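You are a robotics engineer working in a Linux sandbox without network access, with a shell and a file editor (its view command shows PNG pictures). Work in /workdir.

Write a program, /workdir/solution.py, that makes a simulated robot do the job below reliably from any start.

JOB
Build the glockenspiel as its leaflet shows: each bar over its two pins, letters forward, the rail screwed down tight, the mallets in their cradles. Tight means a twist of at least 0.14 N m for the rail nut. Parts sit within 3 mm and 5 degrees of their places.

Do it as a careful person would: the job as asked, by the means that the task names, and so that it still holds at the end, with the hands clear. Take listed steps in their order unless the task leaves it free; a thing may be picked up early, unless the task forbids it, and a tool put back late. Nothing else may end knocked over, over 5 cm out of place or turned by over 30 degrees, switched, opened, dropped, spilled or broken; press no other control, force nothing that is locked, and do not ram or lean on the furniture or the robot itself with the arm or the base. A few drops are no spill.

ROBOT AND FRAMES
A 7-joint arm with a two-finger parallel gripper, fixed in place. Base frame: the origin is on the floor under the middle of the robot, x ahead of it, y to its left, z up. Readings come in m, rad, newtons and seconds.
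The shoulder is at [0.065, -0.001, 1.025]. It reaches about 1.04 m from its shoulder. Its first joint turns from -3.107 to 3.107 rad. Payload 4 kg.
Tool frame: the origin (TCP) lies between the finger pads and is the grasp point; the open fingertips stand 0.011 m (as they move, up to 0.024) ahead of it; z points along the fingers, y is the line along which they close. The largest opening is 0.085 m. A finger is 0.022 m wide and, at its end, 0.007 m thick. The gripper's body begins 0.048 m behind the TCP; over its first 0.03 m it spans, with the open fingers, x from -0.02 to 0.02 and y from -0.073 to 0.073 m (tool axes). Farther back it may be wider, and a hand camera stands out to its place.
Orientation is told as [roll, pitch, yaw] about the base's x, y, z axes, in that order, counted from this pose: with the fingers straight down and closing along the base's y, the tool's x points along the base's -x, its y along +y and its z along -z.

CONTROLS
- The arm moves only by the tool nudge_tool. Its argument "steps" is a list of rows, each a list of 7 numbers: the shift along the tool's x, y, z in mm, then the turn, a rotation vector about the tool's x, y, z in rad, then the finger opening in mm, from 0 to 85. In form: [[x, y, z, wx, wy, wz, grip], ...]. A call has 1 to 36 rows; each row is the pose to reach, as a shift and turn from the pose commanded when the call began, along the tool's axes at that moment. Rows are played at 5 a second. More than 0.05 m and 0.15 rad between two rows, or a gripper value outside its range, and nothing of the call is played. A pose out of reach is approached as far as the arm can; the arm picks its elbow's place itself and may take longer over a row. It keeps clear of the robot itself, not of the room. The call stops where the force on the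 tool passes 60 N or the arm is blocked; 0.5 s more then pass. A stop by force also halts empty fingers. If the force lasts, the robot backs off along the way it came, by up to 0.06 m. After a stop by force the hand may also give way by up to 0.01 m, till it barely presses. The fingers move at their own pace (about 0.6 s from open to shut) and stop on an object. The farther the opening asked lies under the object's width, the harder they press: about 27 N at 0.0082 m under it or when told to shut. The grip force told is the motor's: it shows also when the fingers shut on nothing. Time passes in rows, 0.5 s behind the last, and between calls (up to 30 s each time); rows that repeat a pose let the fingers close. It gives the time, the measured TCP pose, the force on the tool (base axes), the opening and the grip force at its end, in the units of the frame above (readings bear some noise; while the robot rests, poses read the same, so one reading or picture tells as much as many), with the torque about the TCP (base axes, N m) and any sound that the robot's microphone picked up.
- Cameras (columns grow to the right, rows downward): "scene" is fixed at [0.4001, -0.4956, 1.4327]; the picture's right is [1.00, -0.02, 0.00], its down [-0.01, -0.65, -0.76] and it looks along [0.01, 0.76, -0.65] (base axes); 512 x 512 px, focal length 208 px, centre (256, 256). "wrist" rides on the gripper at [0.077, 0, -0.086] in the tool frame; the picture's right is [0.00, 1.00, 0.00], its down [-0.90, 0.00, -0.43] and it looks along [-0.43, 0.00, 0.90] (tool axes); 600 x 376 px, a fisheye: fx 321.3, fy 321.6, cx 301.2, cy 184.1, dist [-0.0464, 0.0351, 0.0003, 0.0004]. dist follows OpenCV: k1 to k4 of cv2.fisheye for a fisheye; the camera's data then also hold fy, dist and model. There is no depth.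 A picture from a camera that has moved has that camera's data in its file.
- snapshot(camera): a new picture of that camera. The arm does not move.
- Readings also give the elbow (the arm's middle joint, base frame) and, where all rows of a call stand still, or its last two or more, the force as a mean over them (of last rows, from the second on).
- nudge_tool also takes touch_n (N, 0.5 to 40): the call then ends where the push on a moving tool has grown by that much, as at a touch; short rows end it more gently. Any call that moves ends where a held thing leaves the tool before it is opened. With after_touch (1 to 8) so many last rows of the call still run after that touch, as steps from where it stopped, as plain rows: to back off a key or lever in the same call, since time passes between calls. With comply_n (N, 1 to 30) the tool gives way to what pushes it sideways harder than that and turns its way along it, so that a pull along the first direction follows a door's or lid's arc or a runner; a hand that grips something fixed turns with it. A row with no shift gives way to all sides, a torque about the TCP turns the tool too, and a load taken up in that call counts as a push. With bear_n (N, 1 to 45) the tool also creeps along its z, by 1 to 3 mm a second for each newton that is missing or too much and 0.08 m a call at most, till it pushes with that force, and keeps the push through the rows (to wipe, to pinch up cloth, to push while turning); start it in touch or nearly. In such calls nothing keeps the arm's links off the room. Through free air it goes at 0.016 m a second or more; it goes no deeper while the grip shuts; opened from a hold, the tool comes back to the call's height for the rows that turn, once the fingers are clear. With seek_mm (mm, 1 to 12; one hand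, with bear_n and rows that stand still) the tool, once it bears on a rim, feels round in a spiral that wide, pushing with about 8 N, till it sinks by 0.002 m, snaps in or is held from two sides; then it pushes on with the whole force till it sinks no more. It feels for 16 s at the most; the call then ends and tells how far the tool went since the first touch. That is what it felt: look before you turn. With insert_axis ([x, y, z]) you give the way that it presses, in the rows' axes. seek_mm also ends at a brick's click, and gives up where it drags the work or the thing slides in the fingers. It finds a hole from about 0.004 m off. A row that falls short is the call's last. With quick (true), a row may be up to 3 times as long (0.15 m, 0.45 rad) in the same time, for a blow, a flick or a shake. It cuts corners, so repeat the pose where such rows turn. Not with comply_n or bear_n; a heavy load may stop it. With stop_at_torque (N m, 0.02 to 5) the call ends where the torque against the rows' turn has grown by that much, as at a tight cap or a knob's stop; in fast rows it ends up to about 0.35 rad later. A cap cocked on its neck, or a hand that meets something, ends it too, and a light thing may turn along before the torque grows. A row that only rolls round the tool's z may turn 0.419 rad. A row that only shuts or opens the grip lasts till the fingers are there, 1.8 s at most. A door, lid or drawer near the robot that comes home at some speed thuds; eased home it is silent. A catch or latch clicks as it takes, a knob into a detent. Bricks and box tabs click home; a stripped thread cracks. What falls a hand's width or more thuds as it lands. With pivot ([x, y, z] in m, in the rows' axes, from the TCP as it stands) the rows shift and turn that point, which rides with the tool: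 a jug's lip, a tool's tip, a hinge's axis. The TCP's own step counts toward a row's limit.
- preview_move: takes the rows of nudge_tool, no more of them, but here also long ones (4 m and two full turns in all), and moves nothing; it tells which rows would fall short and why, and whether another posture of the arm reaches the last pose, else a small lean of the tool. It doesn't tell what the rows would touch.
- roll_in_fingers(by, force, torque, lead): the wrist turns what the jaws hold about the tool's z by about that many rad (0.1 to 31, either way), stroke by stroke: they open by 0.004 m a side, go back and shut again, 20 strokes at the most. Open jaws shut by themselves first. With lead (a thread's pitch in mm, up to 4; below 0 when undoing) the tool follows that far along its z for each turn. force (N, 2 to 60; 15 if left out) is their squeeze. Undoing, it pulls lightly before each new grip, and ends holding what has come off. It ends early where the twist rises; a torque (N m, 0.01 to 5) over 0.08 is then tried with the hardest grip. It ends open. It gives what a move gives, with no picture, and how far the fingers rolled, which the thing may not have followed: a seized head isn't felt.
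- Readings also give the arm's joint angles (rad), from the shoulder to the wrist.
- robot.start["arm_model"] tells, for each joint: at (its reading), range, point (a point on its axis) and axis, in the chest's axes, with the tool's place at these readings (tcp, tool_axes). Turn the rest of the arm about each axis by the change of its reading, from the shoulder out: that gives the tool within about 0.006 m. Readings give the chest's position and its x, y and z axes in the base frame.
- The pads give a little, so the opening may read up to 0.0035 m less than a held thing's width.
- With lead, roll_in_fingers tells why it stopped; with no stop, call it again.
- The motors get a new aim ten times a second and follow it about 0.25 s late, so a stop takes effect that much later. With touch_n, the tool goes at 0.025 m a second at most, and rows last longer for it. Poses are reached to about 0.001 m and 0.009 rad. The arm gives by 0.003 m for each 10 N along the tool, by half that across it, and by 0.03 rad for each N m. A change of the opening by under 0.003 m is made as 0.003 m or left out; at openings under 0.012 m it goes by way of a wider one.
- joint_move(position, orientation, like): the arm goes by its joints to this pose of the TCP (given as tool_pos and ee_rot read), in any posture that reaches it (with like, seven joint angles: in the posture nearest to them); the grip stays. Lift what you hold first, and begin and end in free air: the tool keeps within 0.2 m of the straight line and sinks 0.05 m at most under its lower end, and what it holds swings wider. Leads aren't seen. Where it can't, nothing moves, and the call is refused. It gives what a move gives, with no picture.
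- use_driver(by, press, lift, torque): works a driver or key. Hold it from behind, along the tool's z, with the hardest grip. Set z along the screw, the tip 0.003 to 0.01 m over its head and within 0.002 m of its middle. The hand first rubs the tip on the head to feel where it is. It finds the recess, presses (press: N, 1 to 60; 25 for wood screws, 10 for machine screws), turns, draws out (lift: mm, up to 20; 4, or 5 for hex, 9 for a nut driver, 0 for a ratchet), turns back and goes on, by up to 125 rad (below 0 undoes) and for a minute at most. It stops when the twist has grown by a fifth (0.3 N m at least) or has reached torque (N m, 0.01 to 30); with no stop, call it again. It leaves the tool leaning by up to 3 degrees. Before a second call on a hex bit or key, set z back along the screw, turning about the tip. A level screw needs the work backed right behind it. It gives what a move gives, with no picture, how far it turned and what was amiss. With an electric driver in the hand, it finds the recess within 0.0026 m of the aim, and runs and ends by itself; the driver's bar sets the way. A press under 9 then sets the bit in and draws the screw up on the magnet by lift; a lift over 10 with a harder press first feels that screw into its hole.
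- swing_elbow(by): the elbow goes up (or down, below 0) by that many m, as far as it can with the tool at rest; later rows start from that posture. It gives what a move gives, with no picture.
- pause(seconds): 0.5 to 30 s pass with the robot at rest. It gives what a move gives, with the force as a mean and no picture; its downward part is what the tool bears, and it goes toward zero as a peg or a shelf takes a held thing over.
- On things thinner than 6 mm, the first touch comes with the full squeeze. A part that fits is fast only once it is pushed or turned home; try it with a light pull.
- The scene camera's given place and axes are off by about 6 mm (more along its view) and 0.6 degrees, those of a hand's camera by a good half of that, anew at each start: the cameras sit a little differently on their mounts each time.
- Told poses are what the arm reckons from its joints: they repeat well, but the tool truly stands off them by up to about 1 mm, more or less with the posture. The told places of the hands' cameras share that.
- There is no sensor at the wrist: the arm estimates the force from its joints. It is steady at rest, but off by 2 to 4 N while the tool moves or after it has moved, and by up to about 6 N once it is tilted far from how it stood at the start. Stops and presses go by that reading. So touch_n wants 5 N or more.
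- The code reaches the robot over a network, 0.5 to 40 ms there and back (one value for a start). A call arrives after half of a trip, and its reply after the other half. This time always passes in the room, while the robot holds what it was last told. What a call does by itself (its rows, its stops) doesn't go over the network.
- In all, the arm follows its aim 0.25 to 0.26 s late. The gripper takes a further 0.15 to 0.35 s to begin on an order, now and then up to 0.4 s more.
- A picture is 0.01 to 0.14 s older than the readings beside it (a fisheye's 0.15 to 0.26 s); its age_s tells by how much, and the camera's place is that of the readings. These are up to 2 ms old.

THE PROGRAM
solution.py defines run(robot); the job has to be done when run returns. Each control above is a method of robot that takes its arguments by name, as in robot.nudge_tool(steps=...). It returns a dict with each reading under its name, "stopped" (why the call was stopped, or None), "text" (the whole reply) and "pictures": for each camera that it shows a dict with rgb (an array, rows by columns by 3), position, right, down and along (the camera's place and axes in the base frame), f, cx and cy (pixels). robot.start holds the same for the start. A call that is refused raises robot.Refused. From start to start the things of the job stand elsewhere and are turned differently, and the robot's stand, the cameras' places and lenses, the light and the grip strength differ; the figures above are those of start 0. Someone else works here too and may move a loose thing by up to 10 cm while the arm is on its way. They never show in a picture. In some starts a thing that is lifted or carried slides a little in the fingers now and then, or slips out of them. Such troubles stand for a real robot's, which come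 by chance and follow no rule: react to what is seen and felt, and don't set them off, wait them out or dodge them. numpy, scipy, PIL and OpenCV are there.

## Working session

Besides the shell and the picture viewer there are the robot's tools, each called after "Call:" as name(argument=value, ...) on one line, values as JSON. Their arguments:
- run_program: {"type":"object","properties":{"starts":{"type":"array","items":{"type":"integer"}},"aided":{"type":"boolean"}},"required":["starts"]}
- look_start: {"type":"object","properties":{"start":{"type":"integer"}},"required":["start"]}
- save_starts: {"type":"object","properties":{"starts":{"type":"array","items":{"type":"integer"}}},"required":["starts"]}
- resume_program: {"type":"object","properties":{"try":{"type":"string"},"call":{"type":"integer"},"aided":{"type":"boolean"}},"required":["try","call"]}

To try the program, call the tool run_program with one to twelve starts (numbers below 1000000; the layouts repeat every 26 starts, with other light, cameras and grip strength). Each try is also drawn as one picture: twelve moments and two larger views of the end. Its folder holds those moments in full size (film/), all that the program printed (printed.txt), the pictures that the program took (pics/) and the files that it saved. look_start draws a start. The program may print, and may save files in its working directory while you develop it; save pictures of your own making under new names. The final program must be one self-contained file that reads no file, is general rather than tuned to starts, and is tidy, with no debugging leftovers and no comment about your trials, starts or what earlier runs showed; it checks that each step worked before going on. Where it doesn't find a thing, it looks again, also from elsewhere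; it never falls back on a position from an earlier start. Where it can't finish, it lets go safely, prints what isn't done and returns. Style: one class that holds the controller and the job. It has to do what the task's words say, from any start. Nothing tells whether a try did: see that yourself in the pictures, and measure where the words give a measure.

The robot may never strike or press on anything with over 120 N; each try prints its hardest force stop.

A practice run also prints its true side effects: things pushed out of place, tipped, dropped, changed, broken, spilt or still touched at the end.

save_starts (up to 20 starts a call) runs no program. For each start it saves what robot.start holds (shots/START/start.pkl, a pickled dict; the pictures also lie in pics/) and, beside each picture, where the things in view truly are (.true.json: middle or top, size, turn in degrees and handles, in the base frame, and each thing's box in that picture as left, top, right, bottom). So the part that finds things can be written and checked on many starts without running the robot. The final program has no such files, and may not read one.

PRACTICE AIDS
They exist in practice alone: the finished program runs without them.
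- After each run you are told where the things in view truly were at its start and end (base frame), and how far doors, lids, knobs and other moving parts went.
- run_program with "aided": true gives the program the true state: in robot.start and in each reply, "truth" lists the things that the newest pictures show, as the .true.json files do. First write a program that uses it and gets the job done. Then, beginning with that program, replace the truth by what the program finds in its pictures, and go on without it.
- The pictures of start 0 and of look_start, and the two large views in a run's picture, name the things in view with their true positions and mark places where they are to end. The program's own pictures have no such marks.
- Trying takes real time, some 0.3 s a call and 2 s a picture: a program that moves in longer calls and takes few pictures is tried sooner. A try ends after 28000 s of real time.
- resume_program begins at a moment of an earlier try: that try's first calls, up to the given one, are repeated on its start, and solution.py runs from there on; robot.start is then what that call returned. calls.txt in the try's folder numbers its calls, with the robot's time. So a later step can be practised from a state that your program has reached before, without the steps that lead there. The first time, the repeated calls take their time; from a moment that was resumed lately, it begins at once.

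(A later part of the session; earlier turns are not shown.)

Call:
run_program(starts=[122,123,124,125,126,127,128,129,130,131,132,133])

```text
start 122: the program ran to its end; ended at 1111 s after 685 calls; force stops 0; side effects: none; picture: runs/067_start122/film.png
truly, at the start (base frame, m): glockenspiel frame middle [0.55, 0.362, 0.756], turned -42.0 degrees; tone bar middle [0.31, 0.496, 0.742], turned -45.0 degrees; tone bar middle [0.76, 0.058, 0.742], turned -48.0 degrees; tone bar middle [0.655, 0.174, 0.742], turned -48.0 degrees; tone bar middle [0.237, 0.569, 0.742], turned -45.0 degrees; tone bar middle [0.69, 0.135, 0.742], turned -48.0 degrees; tone bar middle [0.347, 0.459, 0.742], turned -45.0 degrees; tone bar middle [0.725, 0.097, 0.742], turned -48.0 degrees; tone bar middle [0.274, 0.532, 0.742], turned -45.0 degrees; keeper rail middle [0.431, 0.256, 0.729], turned -42.0 degrees; mallet middle [0.422, 0.639, 0.744], turned -45.0 degrees; mallet middle [0.844, 0.235, 0.744], turned -48.0 degrees; rail nut middle [0.434, 0.518, 0.736], turned 57.0 degrees; rail nut middle [0.84, 0.161, 0.736], turned 151.0 degrees; parts rest middle [0.752, 0.156, 0.738], turned -48.0 degrees
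truly, at the end (base frame, m): glockenspiel frame middle [0.55, 0.362, 0.756], turned -42.0 degrees; tone bar middle [0.488, 0.455, 0.759], turned -42.0 degrees; tone bar middle [0.512, 0.436, 0.759], turned -42.0 degrees; tone bar middle [0.536, 0.416, 0.759], turned -42.0 degrees; tone bar middle [0.56, 0.396, 0.759], turned -42.0 degrees; tone bar middle [0.584, 0.378, 0.759], turned -42.0 degrees; tone bar middle [0.608, 0.358, 0.759], turned -42.0 degrees; tone bar middle [0.633, 0.338, 0.759], turned -42.0 degrees; tone bar middle [0.656, 0.318, 0.759], turned -42.0 degrees; keeper rail middle [0.595, 0.413, 0.772], turned -42.0 degrees; mallet middle [0.509, 0.311, 0.751], turned -42.0 degrees; mallet middle [0.491, 0.293, 0.751], turned -42.0 degrees; rail nut middle [0.487, 0.51, 0.782], turned 28.0 degrees; rail nut middle [0.703, 0.315, 0.782], turned 130.0 degrees; parts rest middle [0.754, 0.157, 0.738], turned -48.0 degrees; parts rest middle [0.336, 0.557, 0.738], turned -45.0 degrees
truly, parts that move: c six piano key turns from 0 (shut) to 3 (open) degrees: -0 at the start, -0 to -0 on the way, -0 at the end; a sharp five piano key turns from 0 (shut) to 3 (open) degrees: -0 at the start, -0 to -0 on the way, -0 at the end; b five piano key turns from 0 (shut) to 3 (open) degrees: -0 at the start, -0 to -0 on the way, -0 at the end
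The pink bar: the arm stopped on its way: stopped in row 12: the held thing left the tool; the commanded pose is now the measured one.
The glockenspiel is built.

start 123: the program ran to its end; ended at 1066 s after 662 calls; force stops 0; side effects: none; picture: runs/067_start123/film.png
truly, at the start (base frame, m): glockenspiel frame middle [0.559, 0.28, 0.756], turned -45.0 degrees; tone bar middle [0.29, 0.402, 0.742], turned -41.0 degrees; tone bar middle [0.731, -0.059, 0.742], turned -45.0 degrees; tone bar middle [0.62, 0.05, 0.742], turned -45.0 degrees; tone bar middle [0.211, 0.47, 0.742], turned -41.0 degrees; tone bar middle [0.657, 0.014, 0.742], turned -45.0 degrees; tone bar middle [0.329, 0.368, 0.742], turned -41.0 degrees; tone bar middle [0.694, -0.023, 0.742], turned -45.0 degrees; tone bar middle [0.25, 0.436, 0.742], turned -41.0 degrees; keeper rail middle [0.421, 0.079, 0.729], turned 136.0 degrees; mallet middle [0.391, 0.553, 0.744], turned -41.0 degrees; mallet middle [0.805, 0.122, 0.744], turned -45.0 degrees; rail nut middle [0.396, 0.148, 0.731], turned -91.0 degrees; parts rest middle [0.309, 0.464, 0.738], turned -41.0 degrees; c six piano key middle [0.051, 0.64, 0.794], turned to -0.0 degrees (shut 0.0, open 3.0)
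truly, at the end (base frame, m): glockenspiel frame middle [0.559, 0.281, 0.756], turned -45.0 degrees; tone bar middle [0.5, 0.376, 0.759], turned -45.0 degrees; tone bar middle [0.524, 0.356, 0.759], turned -44.0 degrees; tone bar middle [0.548, 0.335, 0.759], turned -45.0 degrees; tone bar middle [0.57, 0.315, 0.759], turned -44.0 degrees; tone bar middle [0.594, 0.295, 0.759], turned -45.0 degrees; tone bar middle [0.617, 0.274, 0.759], turned -45.0 degrees; tone bar middle [0.641, 0.254, 0.759], turned -45.0 degrees; tone bar middle [0.663, 0.232, 0.759], turned -44.0 degrees; keeper rail middle [0.607, 0.329, 0.772], turned 135.0 degrees; mallet middle [0.498, 0.213, 0.751], turned -45.0 degrees; mallet middle [0.517, 0.232, 0.751], turned -45.0 degrees; rail nut middle [0.503, 0.431, 0.782], turned -134.0 degrees; rail nut middle [0.711, 0.226, 0.782], turned -60.0 degrees; parts rest middle [0.718, 0.039, 0.738], turned -44.0 degrees; glockenspiel leaflet middle [0.744, 0.422, 0.858], turned -43.0 degrees
truly, parts that move: c six piano key turns from 0 (shut) to 3 (open) degrees: -0 at the start, -0 to -0 on the way, -0 at the end; a sharp five piano key turns from 0 (shut) to 3 (open) degrees: -0 at the start, -0 to -0 on the way, -0 at the end; g sharp five piano key turns from 0 (shut) to 3 (open) degrees: -0 at the start, -0 to -0 on the way, -0 at the end; b five piano key turns from 0 (shut) to 3 (open) degrees: -0 at the start, -0 to -0 on the way, -0 at the end
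The orange bar: stopped in row 5: the held thing left the tool; the commanded pose is now the measured one.
The glockenspiel is built.

start 124: the program ran to its end; ended at 1041 s after 651 calls; force stops 0; side effects: none; picture: runs/067_start124/film.png
truly, at the start (base frame, m): glockenspiel frame middle [0.557, 0.355, 0.756], turned -50.0 degrees; tone bar middle [0.289, 0.479, 0.742], turned -42.0 degrees; tone bar middle [0.774, 0.041, 0.742], turned -46.0 degrees; tone bar middle [0.665, 0.152, 0.742], turned -46.0 degrees; tone bar middle [0.212, 0.549, 0.742], turned -42.0 degrees; tone bar middle [0.701, 0.115, 0.742], turned -46.0 degrees; tone bar middle [0.328, 0.444, 0.742], turned -42.0 degrees; tone bar middle [0.738, 0.078, 0.742], turned -46.0 degrees; tone bar middle [0.251, 0.514, 0.742], turned -42.0 degrees; keeper rail middle [0.422, 0.235, 0.729], turned -45.0 degrees; mallet middle [0.394, 0.627, 0.744], turned -42.0 degrees; mallet middle [0.851, 0.22, 0.744], turned -46.0 degrees; rail nut middle [0.529, 0.67, 0.731], turned -74.0 degrees; rail nut middle [0.627, 0.021, 0.731], turned -51.0 degrees
truly, at the end (base frame, m): glockenspiel frame middle [0.557, 0.355, 0.756], turned -50.0 degrees; tone bar middle [0.508, 0.455, 0.759], turned -50.0 degrees; tone bar middle [0.529, 0.433, 0.759], turned -50.0 degrees; tone bar middle [0.55, 0.411, 0.759], turned -50.0 degrees; tone bar middle [0.572, 0.388, 0.759], turned -50.0 degrees; tone bar middle [0.593, 0.365, 0.759], turned -50.0 degrees; tone bar middle [0.614, 0.344, 0.759], turned -50.0 degrees; tone bar middle [0.635, 0.32, 0.759], turned -49.0 degrees; tone bar middle [0.656, 0.297, 0.759], turned -50.0 degrees; keeper rail middle [0.608, 0.398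, 0.772], turned -50.0 degrees; mallet middle [0.489, 0.294, 0.751], turned -50.0 degrees; mallet middle [0.51, 0.311, 0.751], turned -50.0 degrees; rail nut middle [0.515, 0.511, 0.782], turned -100.0 degrees; rail nut middle [0.703, 0.287, 0.782], turned -60.0 degrees; parts rest middle [0.31, 0.541, 0.738], turned -42.0 degrees; parts rest middle [0.762, 0.139, 0.738], turned -46.0 degrees
truly, parts that move: c six piano key turns from 0 (shut) to 3 (open) degrees: -0 at the start, -0 to -0 on the way, -0 at the end; b five piano key turns from 0 (shut) to 3 (open) degrees: -0 at the start, -0 to -0 on the way, -0 at the end
The glockenspiel is built.

start 125: the program ran to its end; ended at 1039 s after 642 calls; force stops 0; side effects: none; picture: runs/067_start125/film.png
truly, at the start (base frame, m): glockenspiel frame middle [0.563, 0.285, 0.756], turned -42.0 degrees; tone bar middle [0.306, 0.444, 0.742], turned -44.0 degrees; tone bar middle [0.833, -0.012, 0.742], turned -46.0 degrees; tone bar middle [0.725, 0.099, 0.742], turned -46.0 degrees; tone bar middle [0.232, 0.517, 0.742], turned -44.0 degrees; tone bar middle [0.761, 0.062, 0.742], turned -46.0 degrees; tone bar middle [0.344, 0.408, 0.742], turned -44.0 degrees; tone bar middle [0.797, 0.025, 0.742], turned -46.0 degrees; tone bar middle [0.269, 0.481, 0.742], turned -44.0 degrees; keeper rail middle [0.473, 0.147, 0.729], turned -44.0 degrees; mallet middle [0.416, 0.589, 0.744], turned -44.0 degrees; mallet middle [0.911, 0.167, 0.744], turned -46.0 degrees; rail nut middle [0.436, 0.436, 0.731], turned -13.0 degrees; rail nut middle [0.794, 0.261, 0.731], turned -153.0 degrees; parts rest middle [0.33, 0.506, 0.738], turned -44.0 degrees; c six piano key middle [0.086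, 0.676, 0.794], turned to -0.0 degrees (shut 0.0, open 3.0)
truly, at the end (base frame, m): glockenspiel frame middle [0.562, 0.286, 0.756], turned -42.0 degrees; tone bar middle [0.499, 0.378, 0.759], turned -42.0 degrees; tone bar middle [0.524, 0.359, 0.759], turned -42.0 degrees; tone bar middle [0.549, 0.34, 0.759], turned -42.0 degrees; tone bar middle [0.572, 0.32, 0.759], turned -42.0 degrees; tone bar middle [0.596, 0.3, 0.759], turned -42.0 degrees; tone bar middle [0.62, 0.281, 0.759], turned -43.0 degrees; tone bar middle [0.645, 0.26, 0.759], turned -42.0 degrees; tone bar middle [0.668, 0.24, 0.759], turned -42.0 degrees; keeper rail middle [0.608, 0.335, 0.772], turned -43.0 degrees; mallet middle [0.52, 0.235, 0.751], turned -43.0 degrees; mallet middle [0.503, 0.215, 0.751], turned -42.0 degrees; rail nut middle [0.5, 0.434, 0.782], turned -37.0 degrees; rail nut middle [0.715, 0.237, 0.782], turned 173.0 degrees; parts rest middle [0.33, 0.506, 0.738], turned -44.0 degrees; glockenspiel leaflet middle [0.749, 0.483, 0.858], turned -45.0 degrees
truly, parts that move: c six piano key turns from 0 (shut) to 3 (open) degrees: -0 at the start, -0 to -0 on the way, -0 at the end; a sharp five piano key turns from 0 (shut) to 3 (open) degrees: -0 at the start, -0 to -0 on the way, -0 at the end; b five piano key turns from 0 (shut) to 3 (open) degrees: -0 at the start, -0 to -0 on the way, -0 at the end
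The glockenspiel is built.

start 126: the program ran to its end; ended at 1098 s after 675 calls; force stops 0; side effects: none; picture: runs/067_start126/film.png
truly, at the start (base frame, m): glockenspiel frame middle [0.564, 0.282, 0.756], turned -47.0 degrees; tone bar middle [0.283, 0.404, 0.742], turned -44.0 degrees; tone bar middle [0.775, -0.049, 0.742], turned -39.0 degrees; tone bar middle [0.653, 0.049, 0.742], turned -39.0 degrees; tone bar middle [0.208, 0.476, 0.742], turned -44.0 degrees; tone bar middle [0.694, 0.016, 0.742], turned -39.0 degrees; tone bar middle [0.32, 0.368, 0.742], turned -44.0 degrees; tone bar middle [0.734, -0.017, 0.742], turned -39.0 degrees; tone bar middle [0.246, 0.44, 0.742], turned -44.0 degrees; keeper rail middle [0.434, 0.191, 0.729], turned -49.0 degrees; mallet middle [0.393, 0.549, 0.744], turned -44.0 degrees; mallet middle [0.83, 0.138, 0.744], turned -39.0 degrees; rail nut middle [0.495, 0.639, 0.731], turned -30.0 degrees; rail nut middle [0.787, 0.049, 0.736], turned -97.0 degrees; parts rest middle [0.752, 0.046, 0.738], turned -39.0 degrees; parts rest middle [0.306, 0.465, 0.738], turned -44.0 degrees
truly, at the end (base frame, m): glockenspiel frame middle [0.563, 0.284, 0.756], turned -47.0 degrees; tone bar middle [0.508, 0.382, 0.759], turned -47.0 degrees; tone bar middle [0.532, 0.36, 0.759], turned -47.0 degrees; tone bar middle [0.554, 0.339, 0.759], turned -47.0 degrees; tone bar middle [0.576, 0.318, 0.759], turned -46.0 degrees; tone bar middle [0.598, 0.296, 0.759], turned -47.0 degrees; tone bar middle [0.621, 0.275, 0.759], turned -47.0 degrees; tone bar middle [0.644, 0.253, 0.759], turned -47.0 degrees; tone bar middle [0.665, 0.231, 0.759], turned -47.0 degrees; keeper rail middle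 [0.612, 0.33, 0.772], turned -47.0 degrees; mallet middle [0.499, 0.219, 0.751], turned -47.0 degrees; mallet middle [0.518, 0.237, 0.751], turned -47.0 degrees; rail nut middle [0.513, 0.437, 0.782], turned -61.0 degrees; rail nut middle [0.712, 0.223, 0.782], turned -131.0 degrees; parts rest middle [0.306, 0.465, 0.738], turned -44.0 degrees; parts rest middle [0.752, 0.047, 0.738], turned -39.0 degrees
truly, parts that move: c six piano key turns from 0 (shut) to 3 (open) degrees: -0 at the start, -0 to -0 on the way, -0 at the end; a sharp five piano key turns from 0 (shut) to 3 (open) degrees: -0 at the start, -0 to -0 on the way, -0 at the end; b five piano key turns from 0 (shut) to 3 (open) degrees: -0 at the start, -0 to -0 on the way, -0 at the end
The rail: it is not where it was.
The glockenspiel is built.

start 127: the program ran to its end; ended at 1050 s after 654 calls; force stops 0; side effects: none; picture: runs/067_start127/film.png
truly, at the start (base frame, m): glockenspiel frame middle [0.551, 0.361, 0.756], turned -40.0 degrees; tone bar middle [0.292, 0.482, 0.742], turned -44.0 degrees; tone bar middle [0.795, 0.031, 0.742], turned -41.0 degrees; tone bar middle [0.677, 0.133, 0.742], turned -41.0 degrees; tone bar middle [0.217, 0.554, 0.742], turned -44.0 degrees; tone bar middle [0.717, 0.099, 0.742], turned -41.0 degrees; tone bar middle [0.329, 0.446, 0.742], turned -44.0 degrees; tone bar middle [0.756, 0.065, 0.742], turned -41.0 degrees; tone bar middle [0.255, 0.518, 0.742], turned -44.0 degrees; keeper rail middle [0.424, 0.242, 0.729], turned -48.0 degrees; mallet middle [0.402, 0.627, 0.744], turned -44.0 degrees; mallet middle [0.857, 0.216, 0.744], turned -41.0 degrees; rail nut middle [0.335, 0.621, 0.736], turned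 72.0 degrees; rail nut middle [0.959, 0.361, 0.731], turned 34.0 degrees
truly, at the end (base frame, m): glockenspiel frame middle [0.55, 0.361, 0.756], turned -40.0 degrees; tone bar middle [0.484, 0.452, 0.759], turned -40.0 degrees; tone bar middle [0.509, 0.433, 0.759], turned -40.0 degrees; tone bar middle [0.534, 0.415, 0.759], turned -40.0 degrees; tone bar middle [0.559, 0.395, 0.759], turned -41.0 degrees; tone bar middle [0.583, 0.377, 0.759], turned -40.0 degrees; tone bar middle [0.608, 0.359, 0.759], turned -40.0 degrees; tone bar middle [0.633, 0.34, 0.759], turned -40.0 degrees; tone bar middle [0.657, 0.32, 0.759], turned -40.0 degrees; keeper rail middle [0.593, 0.413, 0.772], turned -41.0 degrees; mallet middle [0.493, 0.289, 0.751], turned -41.0 degrees; mallet middle [0.511, 0.309, 0.751], turned -40.0 degrees; rail nut middle [0.483, 0.507, 0.782], turned 36.0 degrees; rail nut middle [0.705, 0.317, 0.782], turned -55.0 degrees; parts rest middle [0.315, 0.543, 0.738], turned -44.0 degrees; parts rest middle [0.776, 0.128, 0.738], turned -41.0 degrees
truly, parts that move: c six piano key turns from 0 (shut) to 3 (open) degrees: -0 at the start, -0 to -0 on the way, -0 at the end
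The glockenspiel is built.

start 128: the program ran to its end; ended at 1199 s after 765 calls; force stops 0; side effects: none; picture: runs/067_start128/film.png
truly, at the start (base frame, m): glockenspiel frame middle [0.591, 0.456, 0.756], turned -48.0 degrees; tone bar middle [0.291, 0.537, 0.742], turned -44.0 degrees; tone bar middle [0.803, 0.112, 0.742], turned -44.0 degrees; tone bar middle [0.69, 0.22, 0.742], turned -44.0 degrees; tone bar middle [0.216, 0.61, 0.742], turned -44.0 degrees; tone bar middle [0.727, 0.184, 0.742], turned -44.0 degrees; tone bar middle [0.329, 0.501, 0.742], turned -44.0 degrees; tone bar middle [0.765, 0.148, 0.742], turned -44.0 degrees; tone bar middle [0.254, 0.573, 0.742], turned -44.0 degrees; keeper rail middle [0.472, 0.305, 0.729], turned -51.0 degrees; mallet middle [0.4, 0.683, 0.744], turned -44.0 degrees; mallet middle [0.874, 0.294, 0.744], turned -44.0 degrees; rail nut middle [0.449, 0.368, 0.731], turned -1.0 degrees; rail nut middle [0.591, 0.139, 0.731], turned 59.0 degrees
truly, at the end (base frame, m): glockenspiel frame middle [0.586, 0.453, 0.756], turned -50.0 degrees; tone bar middle [0.535, 0.553, 0.759], turned -50.0 degrees; tone bar middle [0.557, 0.531, 0.759], turned -50.0 degrees; tone bar middle [0.578, 0.508, 0.759], turned -50.0 degrees; tone bar middle [0.599, 0.486, 0.759], turned -50.0 degrees; tone bar middle [0.62, 0.463, 0.759], turned -50.0 degrees; tone bar middle [0.642, 0.441, 0.759], turned -50.0 degrees; tone bar middle [0.663, 0.418, 0.759], turned -50.0 degrees; tone bar middle [0.684, 0.396, 0.759], turned -50.0 degrees; keeper rail middle [0.636, 0.497, 0.772], turned -50.0 degrees; mallet middle [0.538, 0.408, 0.751], turned -50.0 degrees; mallet middle [0.519,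 0.392, 0.751], turned -50.0 degrees; rail nut middle [0.543, 0.609, 0.782], turned -50.0 degrees; rail nut middle [0.731, 0.385, 0.782], turned 3.0 degrees; parts rest middle [0.314, 0.599, 0.738], turned -44.0 degrees; glockenspiel leaflet middle [0.73, 0.639, 0.858], turned -45.0 degrees
truly, parts that move: c six piano key turns from 0 (shut) to 3 (open) degrees: -0 at the start, -0 to -0 on the way, -0 at the end; a sharp five piano key turns from 0 (shut) to 3 (open) degrees: -0 at the start, -0 to -0 on the way, -0 at the end; b five piano key turns from 0 (shut) to 3 (open) degrees: -0 at the start, -0 to -0 on the way, -0 at the end
The teal bar: the arm stopped on its way: stopped in row 6: the held thing left the tool; the commanded pose is now the measured one.
The right nut: the stroke ended early: fell short.
The glockenspiel is built.

start 129: the program ran to its end; ended at 1052 s after 669 calls; force stops 0; side effects: none; picture: runs/067_start129/film.png
truly, at the start (base frame, m): glockenspiel frame middle [0.561, 0.363, 0.756], turned -47.0 degrees; tone bar middle [0.281, 0.48, 0.742], turned -48.0 degrees; tone bar middle [0.79, 0.035, 0.742], turned -34.0 degrees; tone bar middle [0.661, 0.122, 0.742], turned -34.0 degrees; tone bar middle [0.211, 0.558, 0.742], turned -48.0 degrees; tone bar middle [0.704, 0.093, 0.742], turned -34.0 degrees; tone bar middle [0.316, 0.442, 0.742], turned -48.0 degrees; tone bar middle [0.747, 0.064, 0.742], turned -34.0 degrees; tone bar middle [0.246, 0.519, 0.742], turned -48.0 degrees; keeper rail middle [0.434, 0.268, 0.729], turned -38.0 degrees; mallet middle [0.4, 0.618, 0.744], turned -48.0 degrees; mallet middle [0.829, 0.226, 0.744], turned -34.0 degrees; rail nut middle [0.312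, 0.615, 0.736], turned 21.0 degrees; rail nut middle [0.89, 0.294, 0.731], turned 89.0 degrees
truly, at the end (base frame, m): glockenspiel frame middle [0.561, 0.363, 0.756], turned -47.0 degrees; tone bar middle [0.507, 0.46, 0.759], turned -47.0 degrees; tone bar middle [0.53, 0.439, 0.759], turned -47.0 degrees; tone bar middle [0.552, 0.418, 0.759], turned -47.0 degrees; tone bar middle [0.573, 0.396, 0.759], turned -47.0 degrees; tone bar middle [0.596, 0.374, 0.759], turned -47.0 degrees; tone bar middle [0.619, 0.353, 0.759], turned -47.0 degrees; tone bar middle [0.641, 0.332, 0.759], turned -47.0 degrees; tone bar middle [0.663, 0.31, 0.759], turned -47.0 degrees; keeper rail middle [0.61, 0.408, 0.772], turned -47.0 degrees; mallet middle [0.515, 0.316, 0.751], turned -47.0 degrees; mallet middle [0.497, 0.298, 0.751], turned -47.0 degrees; rail nut middle [0.511, 0.516, 0.782], turned -9.0 degrees; rail nut middle [0.71, 0.302, 0.782], turned 89.0 degrees; parts rest middle [0.308, 0.54, 0.738], turned -48.0 degrees; parts rest middle [0.76, 0.129, 0.738], turned -34.0 degrees
truly, parts that move: c six piano key turns from 0 (shut) to 3 (open) degrees: -0 at the start, -0 to -0 on the way, -0 at the end; b five piano key turns from 0 (shut) to 3 (open) degrees: -0 at the start, -0 to -0 on the way, -0 at the end
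The glockenspiel is built.

start 130: the program ran to its end; ended at 1203 s after 744 calls; force stops 0; side effects: none; picture: runs/067_start130/film.png
truly, at the start (base frame, m): glockenspiel frame middle [0.569, 0.305, 0.756], turned -45.0 degrees; tone bar middle [0.301, 0.427, 0.742], turned -46.0 degrees; tone bar middle [0.763, -0.037, 0.742], turned -41.0 degrees; tone bar middle [0.645, 0.065, 0.742], turned -41.0 degrees; tone bar middle [0.229, 0.502, 0.742], turned -46.0 degrees; tone bar middle [0.684, 0.031, 0.742], turned -41.0 degrees; tone bar middle [0.337, 0.389, 0.742], turned -46.0 degrees; tone bar middle [0.724, -0.003, 0.742], turned -41.0 degrees; tone bar middle [0.265, 0.464, 0.742], turned -46.0 degrees; keeper rail middle [0.43, 0.184, 0.729], turned -48.0 degrees; mallet middle [0.416, 0.568, 0.744], turned -46.0 degrees; mallet middle [0.825, 0.148, 0.744], turned -41.0 degrees; rail nut middle [0.323, 0.537, 0.736], turned -44.0 degrees; parts rest middle [0.327, 0.487, 0.738], turned -46.0 degrees
truly, at the end (base frame, m): glockenspiel frame middle [0.569, 0.305, 0.756], turned -46.0 degrees; tone bar middle [0.512, 0.401, 0.759], turned -46.0 degrees; tone bar middle [0.535, 0.381, 0.759], turned -45.0 degrees; tone bar middle [0.558, 0.36, 0.759], turned -45.0 degrees; tone bar middle [0.58, 0.339, 0.759], turned -45.0 degrees; tone bar middle [0.604, 0.318, 0.759], turned -46.0 degrees; tone bar middle [0.627, 0.297, 0.759], turned -45.0 degrees; tone bar middle [0.65, 0.276, 0.759], turned -46.0 degrees; tone bar middle [0.672, 0.255, 0.759], turned -45.0 degrees; keeper rail middle [0.616, 0.352, 0.772], turned -46.0 degrees; mallet middle [0.506, 0.238, 0.751], turned -46.0 degrees; mallet middle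 [0.525, 0.257, 0.751], turned -46.0 degrees; rail nut middle [0.515, 0.457, 0.782], turned -66.0 degrees; rail nut middle [0.719, 0.248, 0.782], turned 80.0 degrees; glockenspiel leaflet middle [0.752, 0.436, 0.858], turned -45.0 degrees; parts rest middle [0.743, 0.06, 0.738], turned -41.0 degrees
truly, parts that move: c six piano key turns from 0 (shut) to 3 (open) degrees: -0 at the start, -0 to -0 on the way, -0 at the end; a sharp five piano key turns from 0 (shut) to 3 (open) degrees: -0 at the start, -0 to -0 on the way, -0 at the end; b five piano key turns from 0 (shut) to 3 (open) degrees: -0 at the start, -0 to -0 on the way, -0 at the end
The orange bar: the arm stopped on its way: stopped in row 4: the held thing left the tool; the commanded pose is now the measured one.
The orange bar: the arm stopped on its way: stopped in row 15: the held thing left the tool; the commanded pose is now the measured one.
The yellow bar: the arm stopped on its way: stopped in row 12: the held thing left the tool; the commanded pose is now the measured one.
The green bar: the arm stopped on its way: stopped in row 9: the held thing left the tool; the commanded pose is now the measured one.
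The glockenspiel is built.

start 131: the program ran to its end; ended at 1326 s after 809 calls; force stops 0; side effects: none; picture: runs/067_start131/film.png
truly, at the start (base frame, m): glockenspiel frame middle [0.561, 0.367, 0.756], turned -46.0 degrees; tone bar middle [0.317, 0.499, 0.742], turned -45.0 degrees; tone bar middle [0.767, 0.063, 0.742], turned -46.0 degrees; tone bar middle [0.659, 0.176, 0.742], turned -46.0 degrees; tone bar middle [0.243, 0.572, 0.742], turned -45.0 degrees; tone bar middle [0.695, 0.138, 0.742], turned -46.0 degrees; tone bar middle [0.354, 0.462, 0.742], turned -45.0 degrees; tone bar middle [0.731, 0.1, 0.742], turned -46.0 degrees; tone bar middle [0.28, 0.535, 0.742], turned -45.0 degrees; keeper rail middle [0.451, 0.254, 0.729], turned -45.0 degrees; mallet middle [0.427, 0.643, 0.744], turned -45.0 degrees; mallet middle [0.846, 0.241, 0.744], turned -46.0 degrees; rail nut middle [0.341, 0.308, 0.731], turned -34.0 degrees; rail nut middle [0.501, 0.235, 0.731], turned -133.0 degrees; parts rest middle [0.34, 0.56, 0.738], turned -45.0 degrees; c six piano key middle [0.086, 0.747, 0.794], turned to -0.0 degrees (shut 0.0, open 3.0)
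truly, at the end (base frame, m): glockenspiel frame middle [0.56, 0.366, 0.756], turned -47.0 degrees; tone bar middle [0.504, 0.463, 0.759], turned -47.0 degrees; tone bar middle [0.527, 0.442, 0.759], turned -46.0 degrees; tone bar middle [0.551, 0.421, 0.759], turned -46.0 degrees; tone bar middle [0.573, 0.399, 0.759], turned -47.0 degrees; tone bar middle [0.594, 0.378, 0.759], turned -47.0 degrees; tone bar middle [0.618, 0.356, 0.759], turned -47.0 degrees; tone bar middle [0.64, 0.335, 0.759], turned -47.0 degrees; tone bar middle [0.662, 0.313, 0.759], turned -47.0 degrees; keeper rail middle [0.608, 0.412, 0.772], turned -47.0 degrees; mallet middle [0.496, 0.3, 0.751], turned -47.0 degrees; mallet middle [0.515, 0.319, 0.751], turned -47.0 degrees; rail nut middle [0.509, 0.518, 0.782], turned -71.0 degrees; rail nut middle [0.709, 0.306, 0.782], turned -166.0 degrees; parts rest middle [0.34, 0.56, 0.738], turned -45.0 degrees; parts rest middle [0.757, 0.161, 0.738], turned -46.0 degrees
truly, parts that move: c six piano key turns from 0 (shut) to 3 (open) degrees: -0 at the start, -0 to -0 on the way, -0 at the end
The yellow bar: the arm stopped on its way: stopped in row 12: the held thing left the tool; the commanded pose is now the measured one.
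The yellow bar: the fingers did not close on it.
The teal bar: the arm stopped on its way: stopped in row 5: the held thing left the tool; the commanded pose is now the measured one.
The pink bar: the arm stopped on its way: stopped in row 10: the held thing left the tool; the commanded pose is now the measured one.
The pink bar: there was no room for the fingers.
The pink bar: it is not where it was.
The glockenspiel is built.

start 132: the program ran to its end; ended at 1049 s after 653 calls; force stops 0; side effects: none; picture: runs/067_start132/film.png
truly, at the start (base frame, m): glockenspiel frame middle [0.464, 0.327, 0.756], turned -49.0 degrees; tone bar middle [0.189, 0.451, 0.742], turned -45.0 degrees; tone bar middle [0.647, -0.009, 0.742], turned -45.0 degrees; tone bar middle [0.536, 0.101, 0.742], turned -45.0 degrees; tone bar middle [0.116, 0.525, 0.742], turned -45.0 degrees; tone bar middle [0.573, 0.065, 0.742], turned -45.0 degrees; tone bar middle [0.226, 0.414, 0.742], turned -45.0 degrees; tone bar middle [0.61, 0.028, 0.742], turned -45.0 degrees; tone bar middle [0.153, 0.488, 0.742], turned -45.0 degrees; keeper rail middle [0.359, 0.207, 0.729], turned -46.0 degrees; mallet middle [0.302, 0.594, 0.744], turned -45.0 degrees; mallet middle [0.721, 0.172, 0.744], turned -45.0 degrees; rail nut middle [0.185, 0.585, 0.736], turned 146.0 degrees; rail nut middle [0.394, 0.114, 0.731], turned 77.0 degrees; glockenspiel leaflet middle [0.638, 0.522, 0.858], turned -45.0 degrees; parts rest middle [0.214, 0.512, 0.738], turned -45.0 degrees
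truly, at the end (base frame, m): glockenspiel frame middle [0.464, 0.327, 0.756], turned -50.0 degrees; tone bar middle [0.414, 0.427, 0.759], turned -50.0 degrees; tone bar middle [0.436, 0.405, 0.759], turned -50.0 degrees; tone bar middle [0.458, 0.382, 0.759], turned -49.0 degrees; tone bar middle [0.478, 0.36, 0.759], turned -50.0 degrees; tone bar middle [0.5, 0.338, 0.759], turned -50.0 degrees; tone bar middle [0.522, 0.315, 0.759], turned -50.0 degrees; tone bar middle [0.543, 0.293, 0.759], turned -50.0 degrees; tone bar middle [0.564, 0.27, 0.759], turned -50.0 degrees; keeper rail middle [0.516, 0.371, 0.772], turned -50.0 degrees; mallet middle [0.398, 0.265, 0.751], turned -50.0 degrees; mallet middle [0.417, 0.282, 0.751], turned -50.0 degrees; rail nut middle [0.421, 0.482, 0.782], turned 108.0 degrees; rail nut middle [0.61, 0.26, 0.782], turned 67.0 degrees; parts rest middle [0.634, 0.089, 0.738], turned -45.0 degrees; parts rest middle [0.214, 0.512, 0.738], turned -45.0 degrees
truly, parts that move: c six piano key turns from 0 (shut) to 3 (open) degrees: -0 at the start, -0 to -0 on the way, -0 at the end
The glockenspiel is built.

start 133: the program ran to its end; ended at 1102 s after 719 calls; force stops 0; side effects: none; picture: runs/067_start133/film.png
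truly, at the start (base frame, m): glockenspiel frame middle [0.598, 0.407, 0.756], turned -50.0 degrees; tone bar middle [0.354, 0.538, 0.742], turned -44.0 degrees; tone bar middle [0.788, 0.056, 0.742], turned -42.0 degrees; tone bar middle [0.672, 0.161, 0.742], turned -42.0 degrees; tone bar middle [0.28, 0.611, 0.742], turned -44.0 degrees; tone bar middle [0.711, 0.126, 0.742], turned -42.0 degrees; tone bar middle [0.391, 0.501, 0.742], turned -44.0 degrees; tone bar middle [0.75, 0.091, 0.742], turned -42.0 degrees; tone bar middle [0.317, 0.574, 0.742], turned -44.0 degrees; keeper rail middle [0.479, 0.284, 0.729], turned -45.0 degrees; mallet middle [0.464, 0.682, 0.744], turned -44.0 degrees; mallet middle [0.854, 0.24, 0.744], turned -42.0 degrees; rail nut middle [0.366, 0.667, 0.736], turned 82.0 degrees; rail nut middle [0.517, 0.195, 0.731], turned -135.0 degrees; c six piano key middle [0.122, 0.782, 0.794], turned to -0.0 degrees (shut 0.0, open 3.0); b five piano key middle [0.099, 0.79, 0.794], turned to -0.0 degrees (shut 0.0, open 3.0)
truly, at the end (base frame, m): glockenspiel frame middle [0.597, 0.407, 0.756], turned -51.0 degrees; tone bar middle [0.549, 0.508, 0.759], turned -51.0 degrees; tone bar middle [0.571, 0.485, 0.759], turned -50.0 degrees; tone bar middle [0.592, 0.463, 0.759], turned -50.0 degrees; tone bar middle [0.612, 0.439, 0.759], turned -51.0 degrees; tone bar middle [0.633, 0.416, 0.759], turned -50.0 degrees; tone bar middle [0.654, 0.394, 0.759], turned -51.0 degrees; tone bar middle [0.676, 0.371, 0.759], turned -50.0 degrees; tone bar middle [0.696, 0.347, 0.759], turned -50.0 degrees; keeper rail middle [0.649, 0.45, 0.772], turned -51.0 degrees; mallet middle [0.53, 0.346, 0.751], turned -51.0 degrees; mallet middle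 [0.549, 0.364, 0.751], turned -51.0 degrees; rail nut middle [0.557, 0.563, 0.782], turned 68.0 degrees; rail nut middle [0.742, 0.337, 0.782], turned -164.0 degrees; parts rest middle [0.378, 0.599, 0.738], turned -44.0 degrees; glockenspiel leaflet middle [0.792, 0.565, 0.858], turned -46.0 degrees
truly, parts that move: c six piano key turns from 0 (shut) to 3 (open) degrees: -0 at the start, -0 to -0 on the way, -0 at the end; b five piano key turns from 0 (shut) to 3 (open) degrees: -0 at the start, -0 to -0 on the way, -0 at the end
The glockenspiel is built.
```

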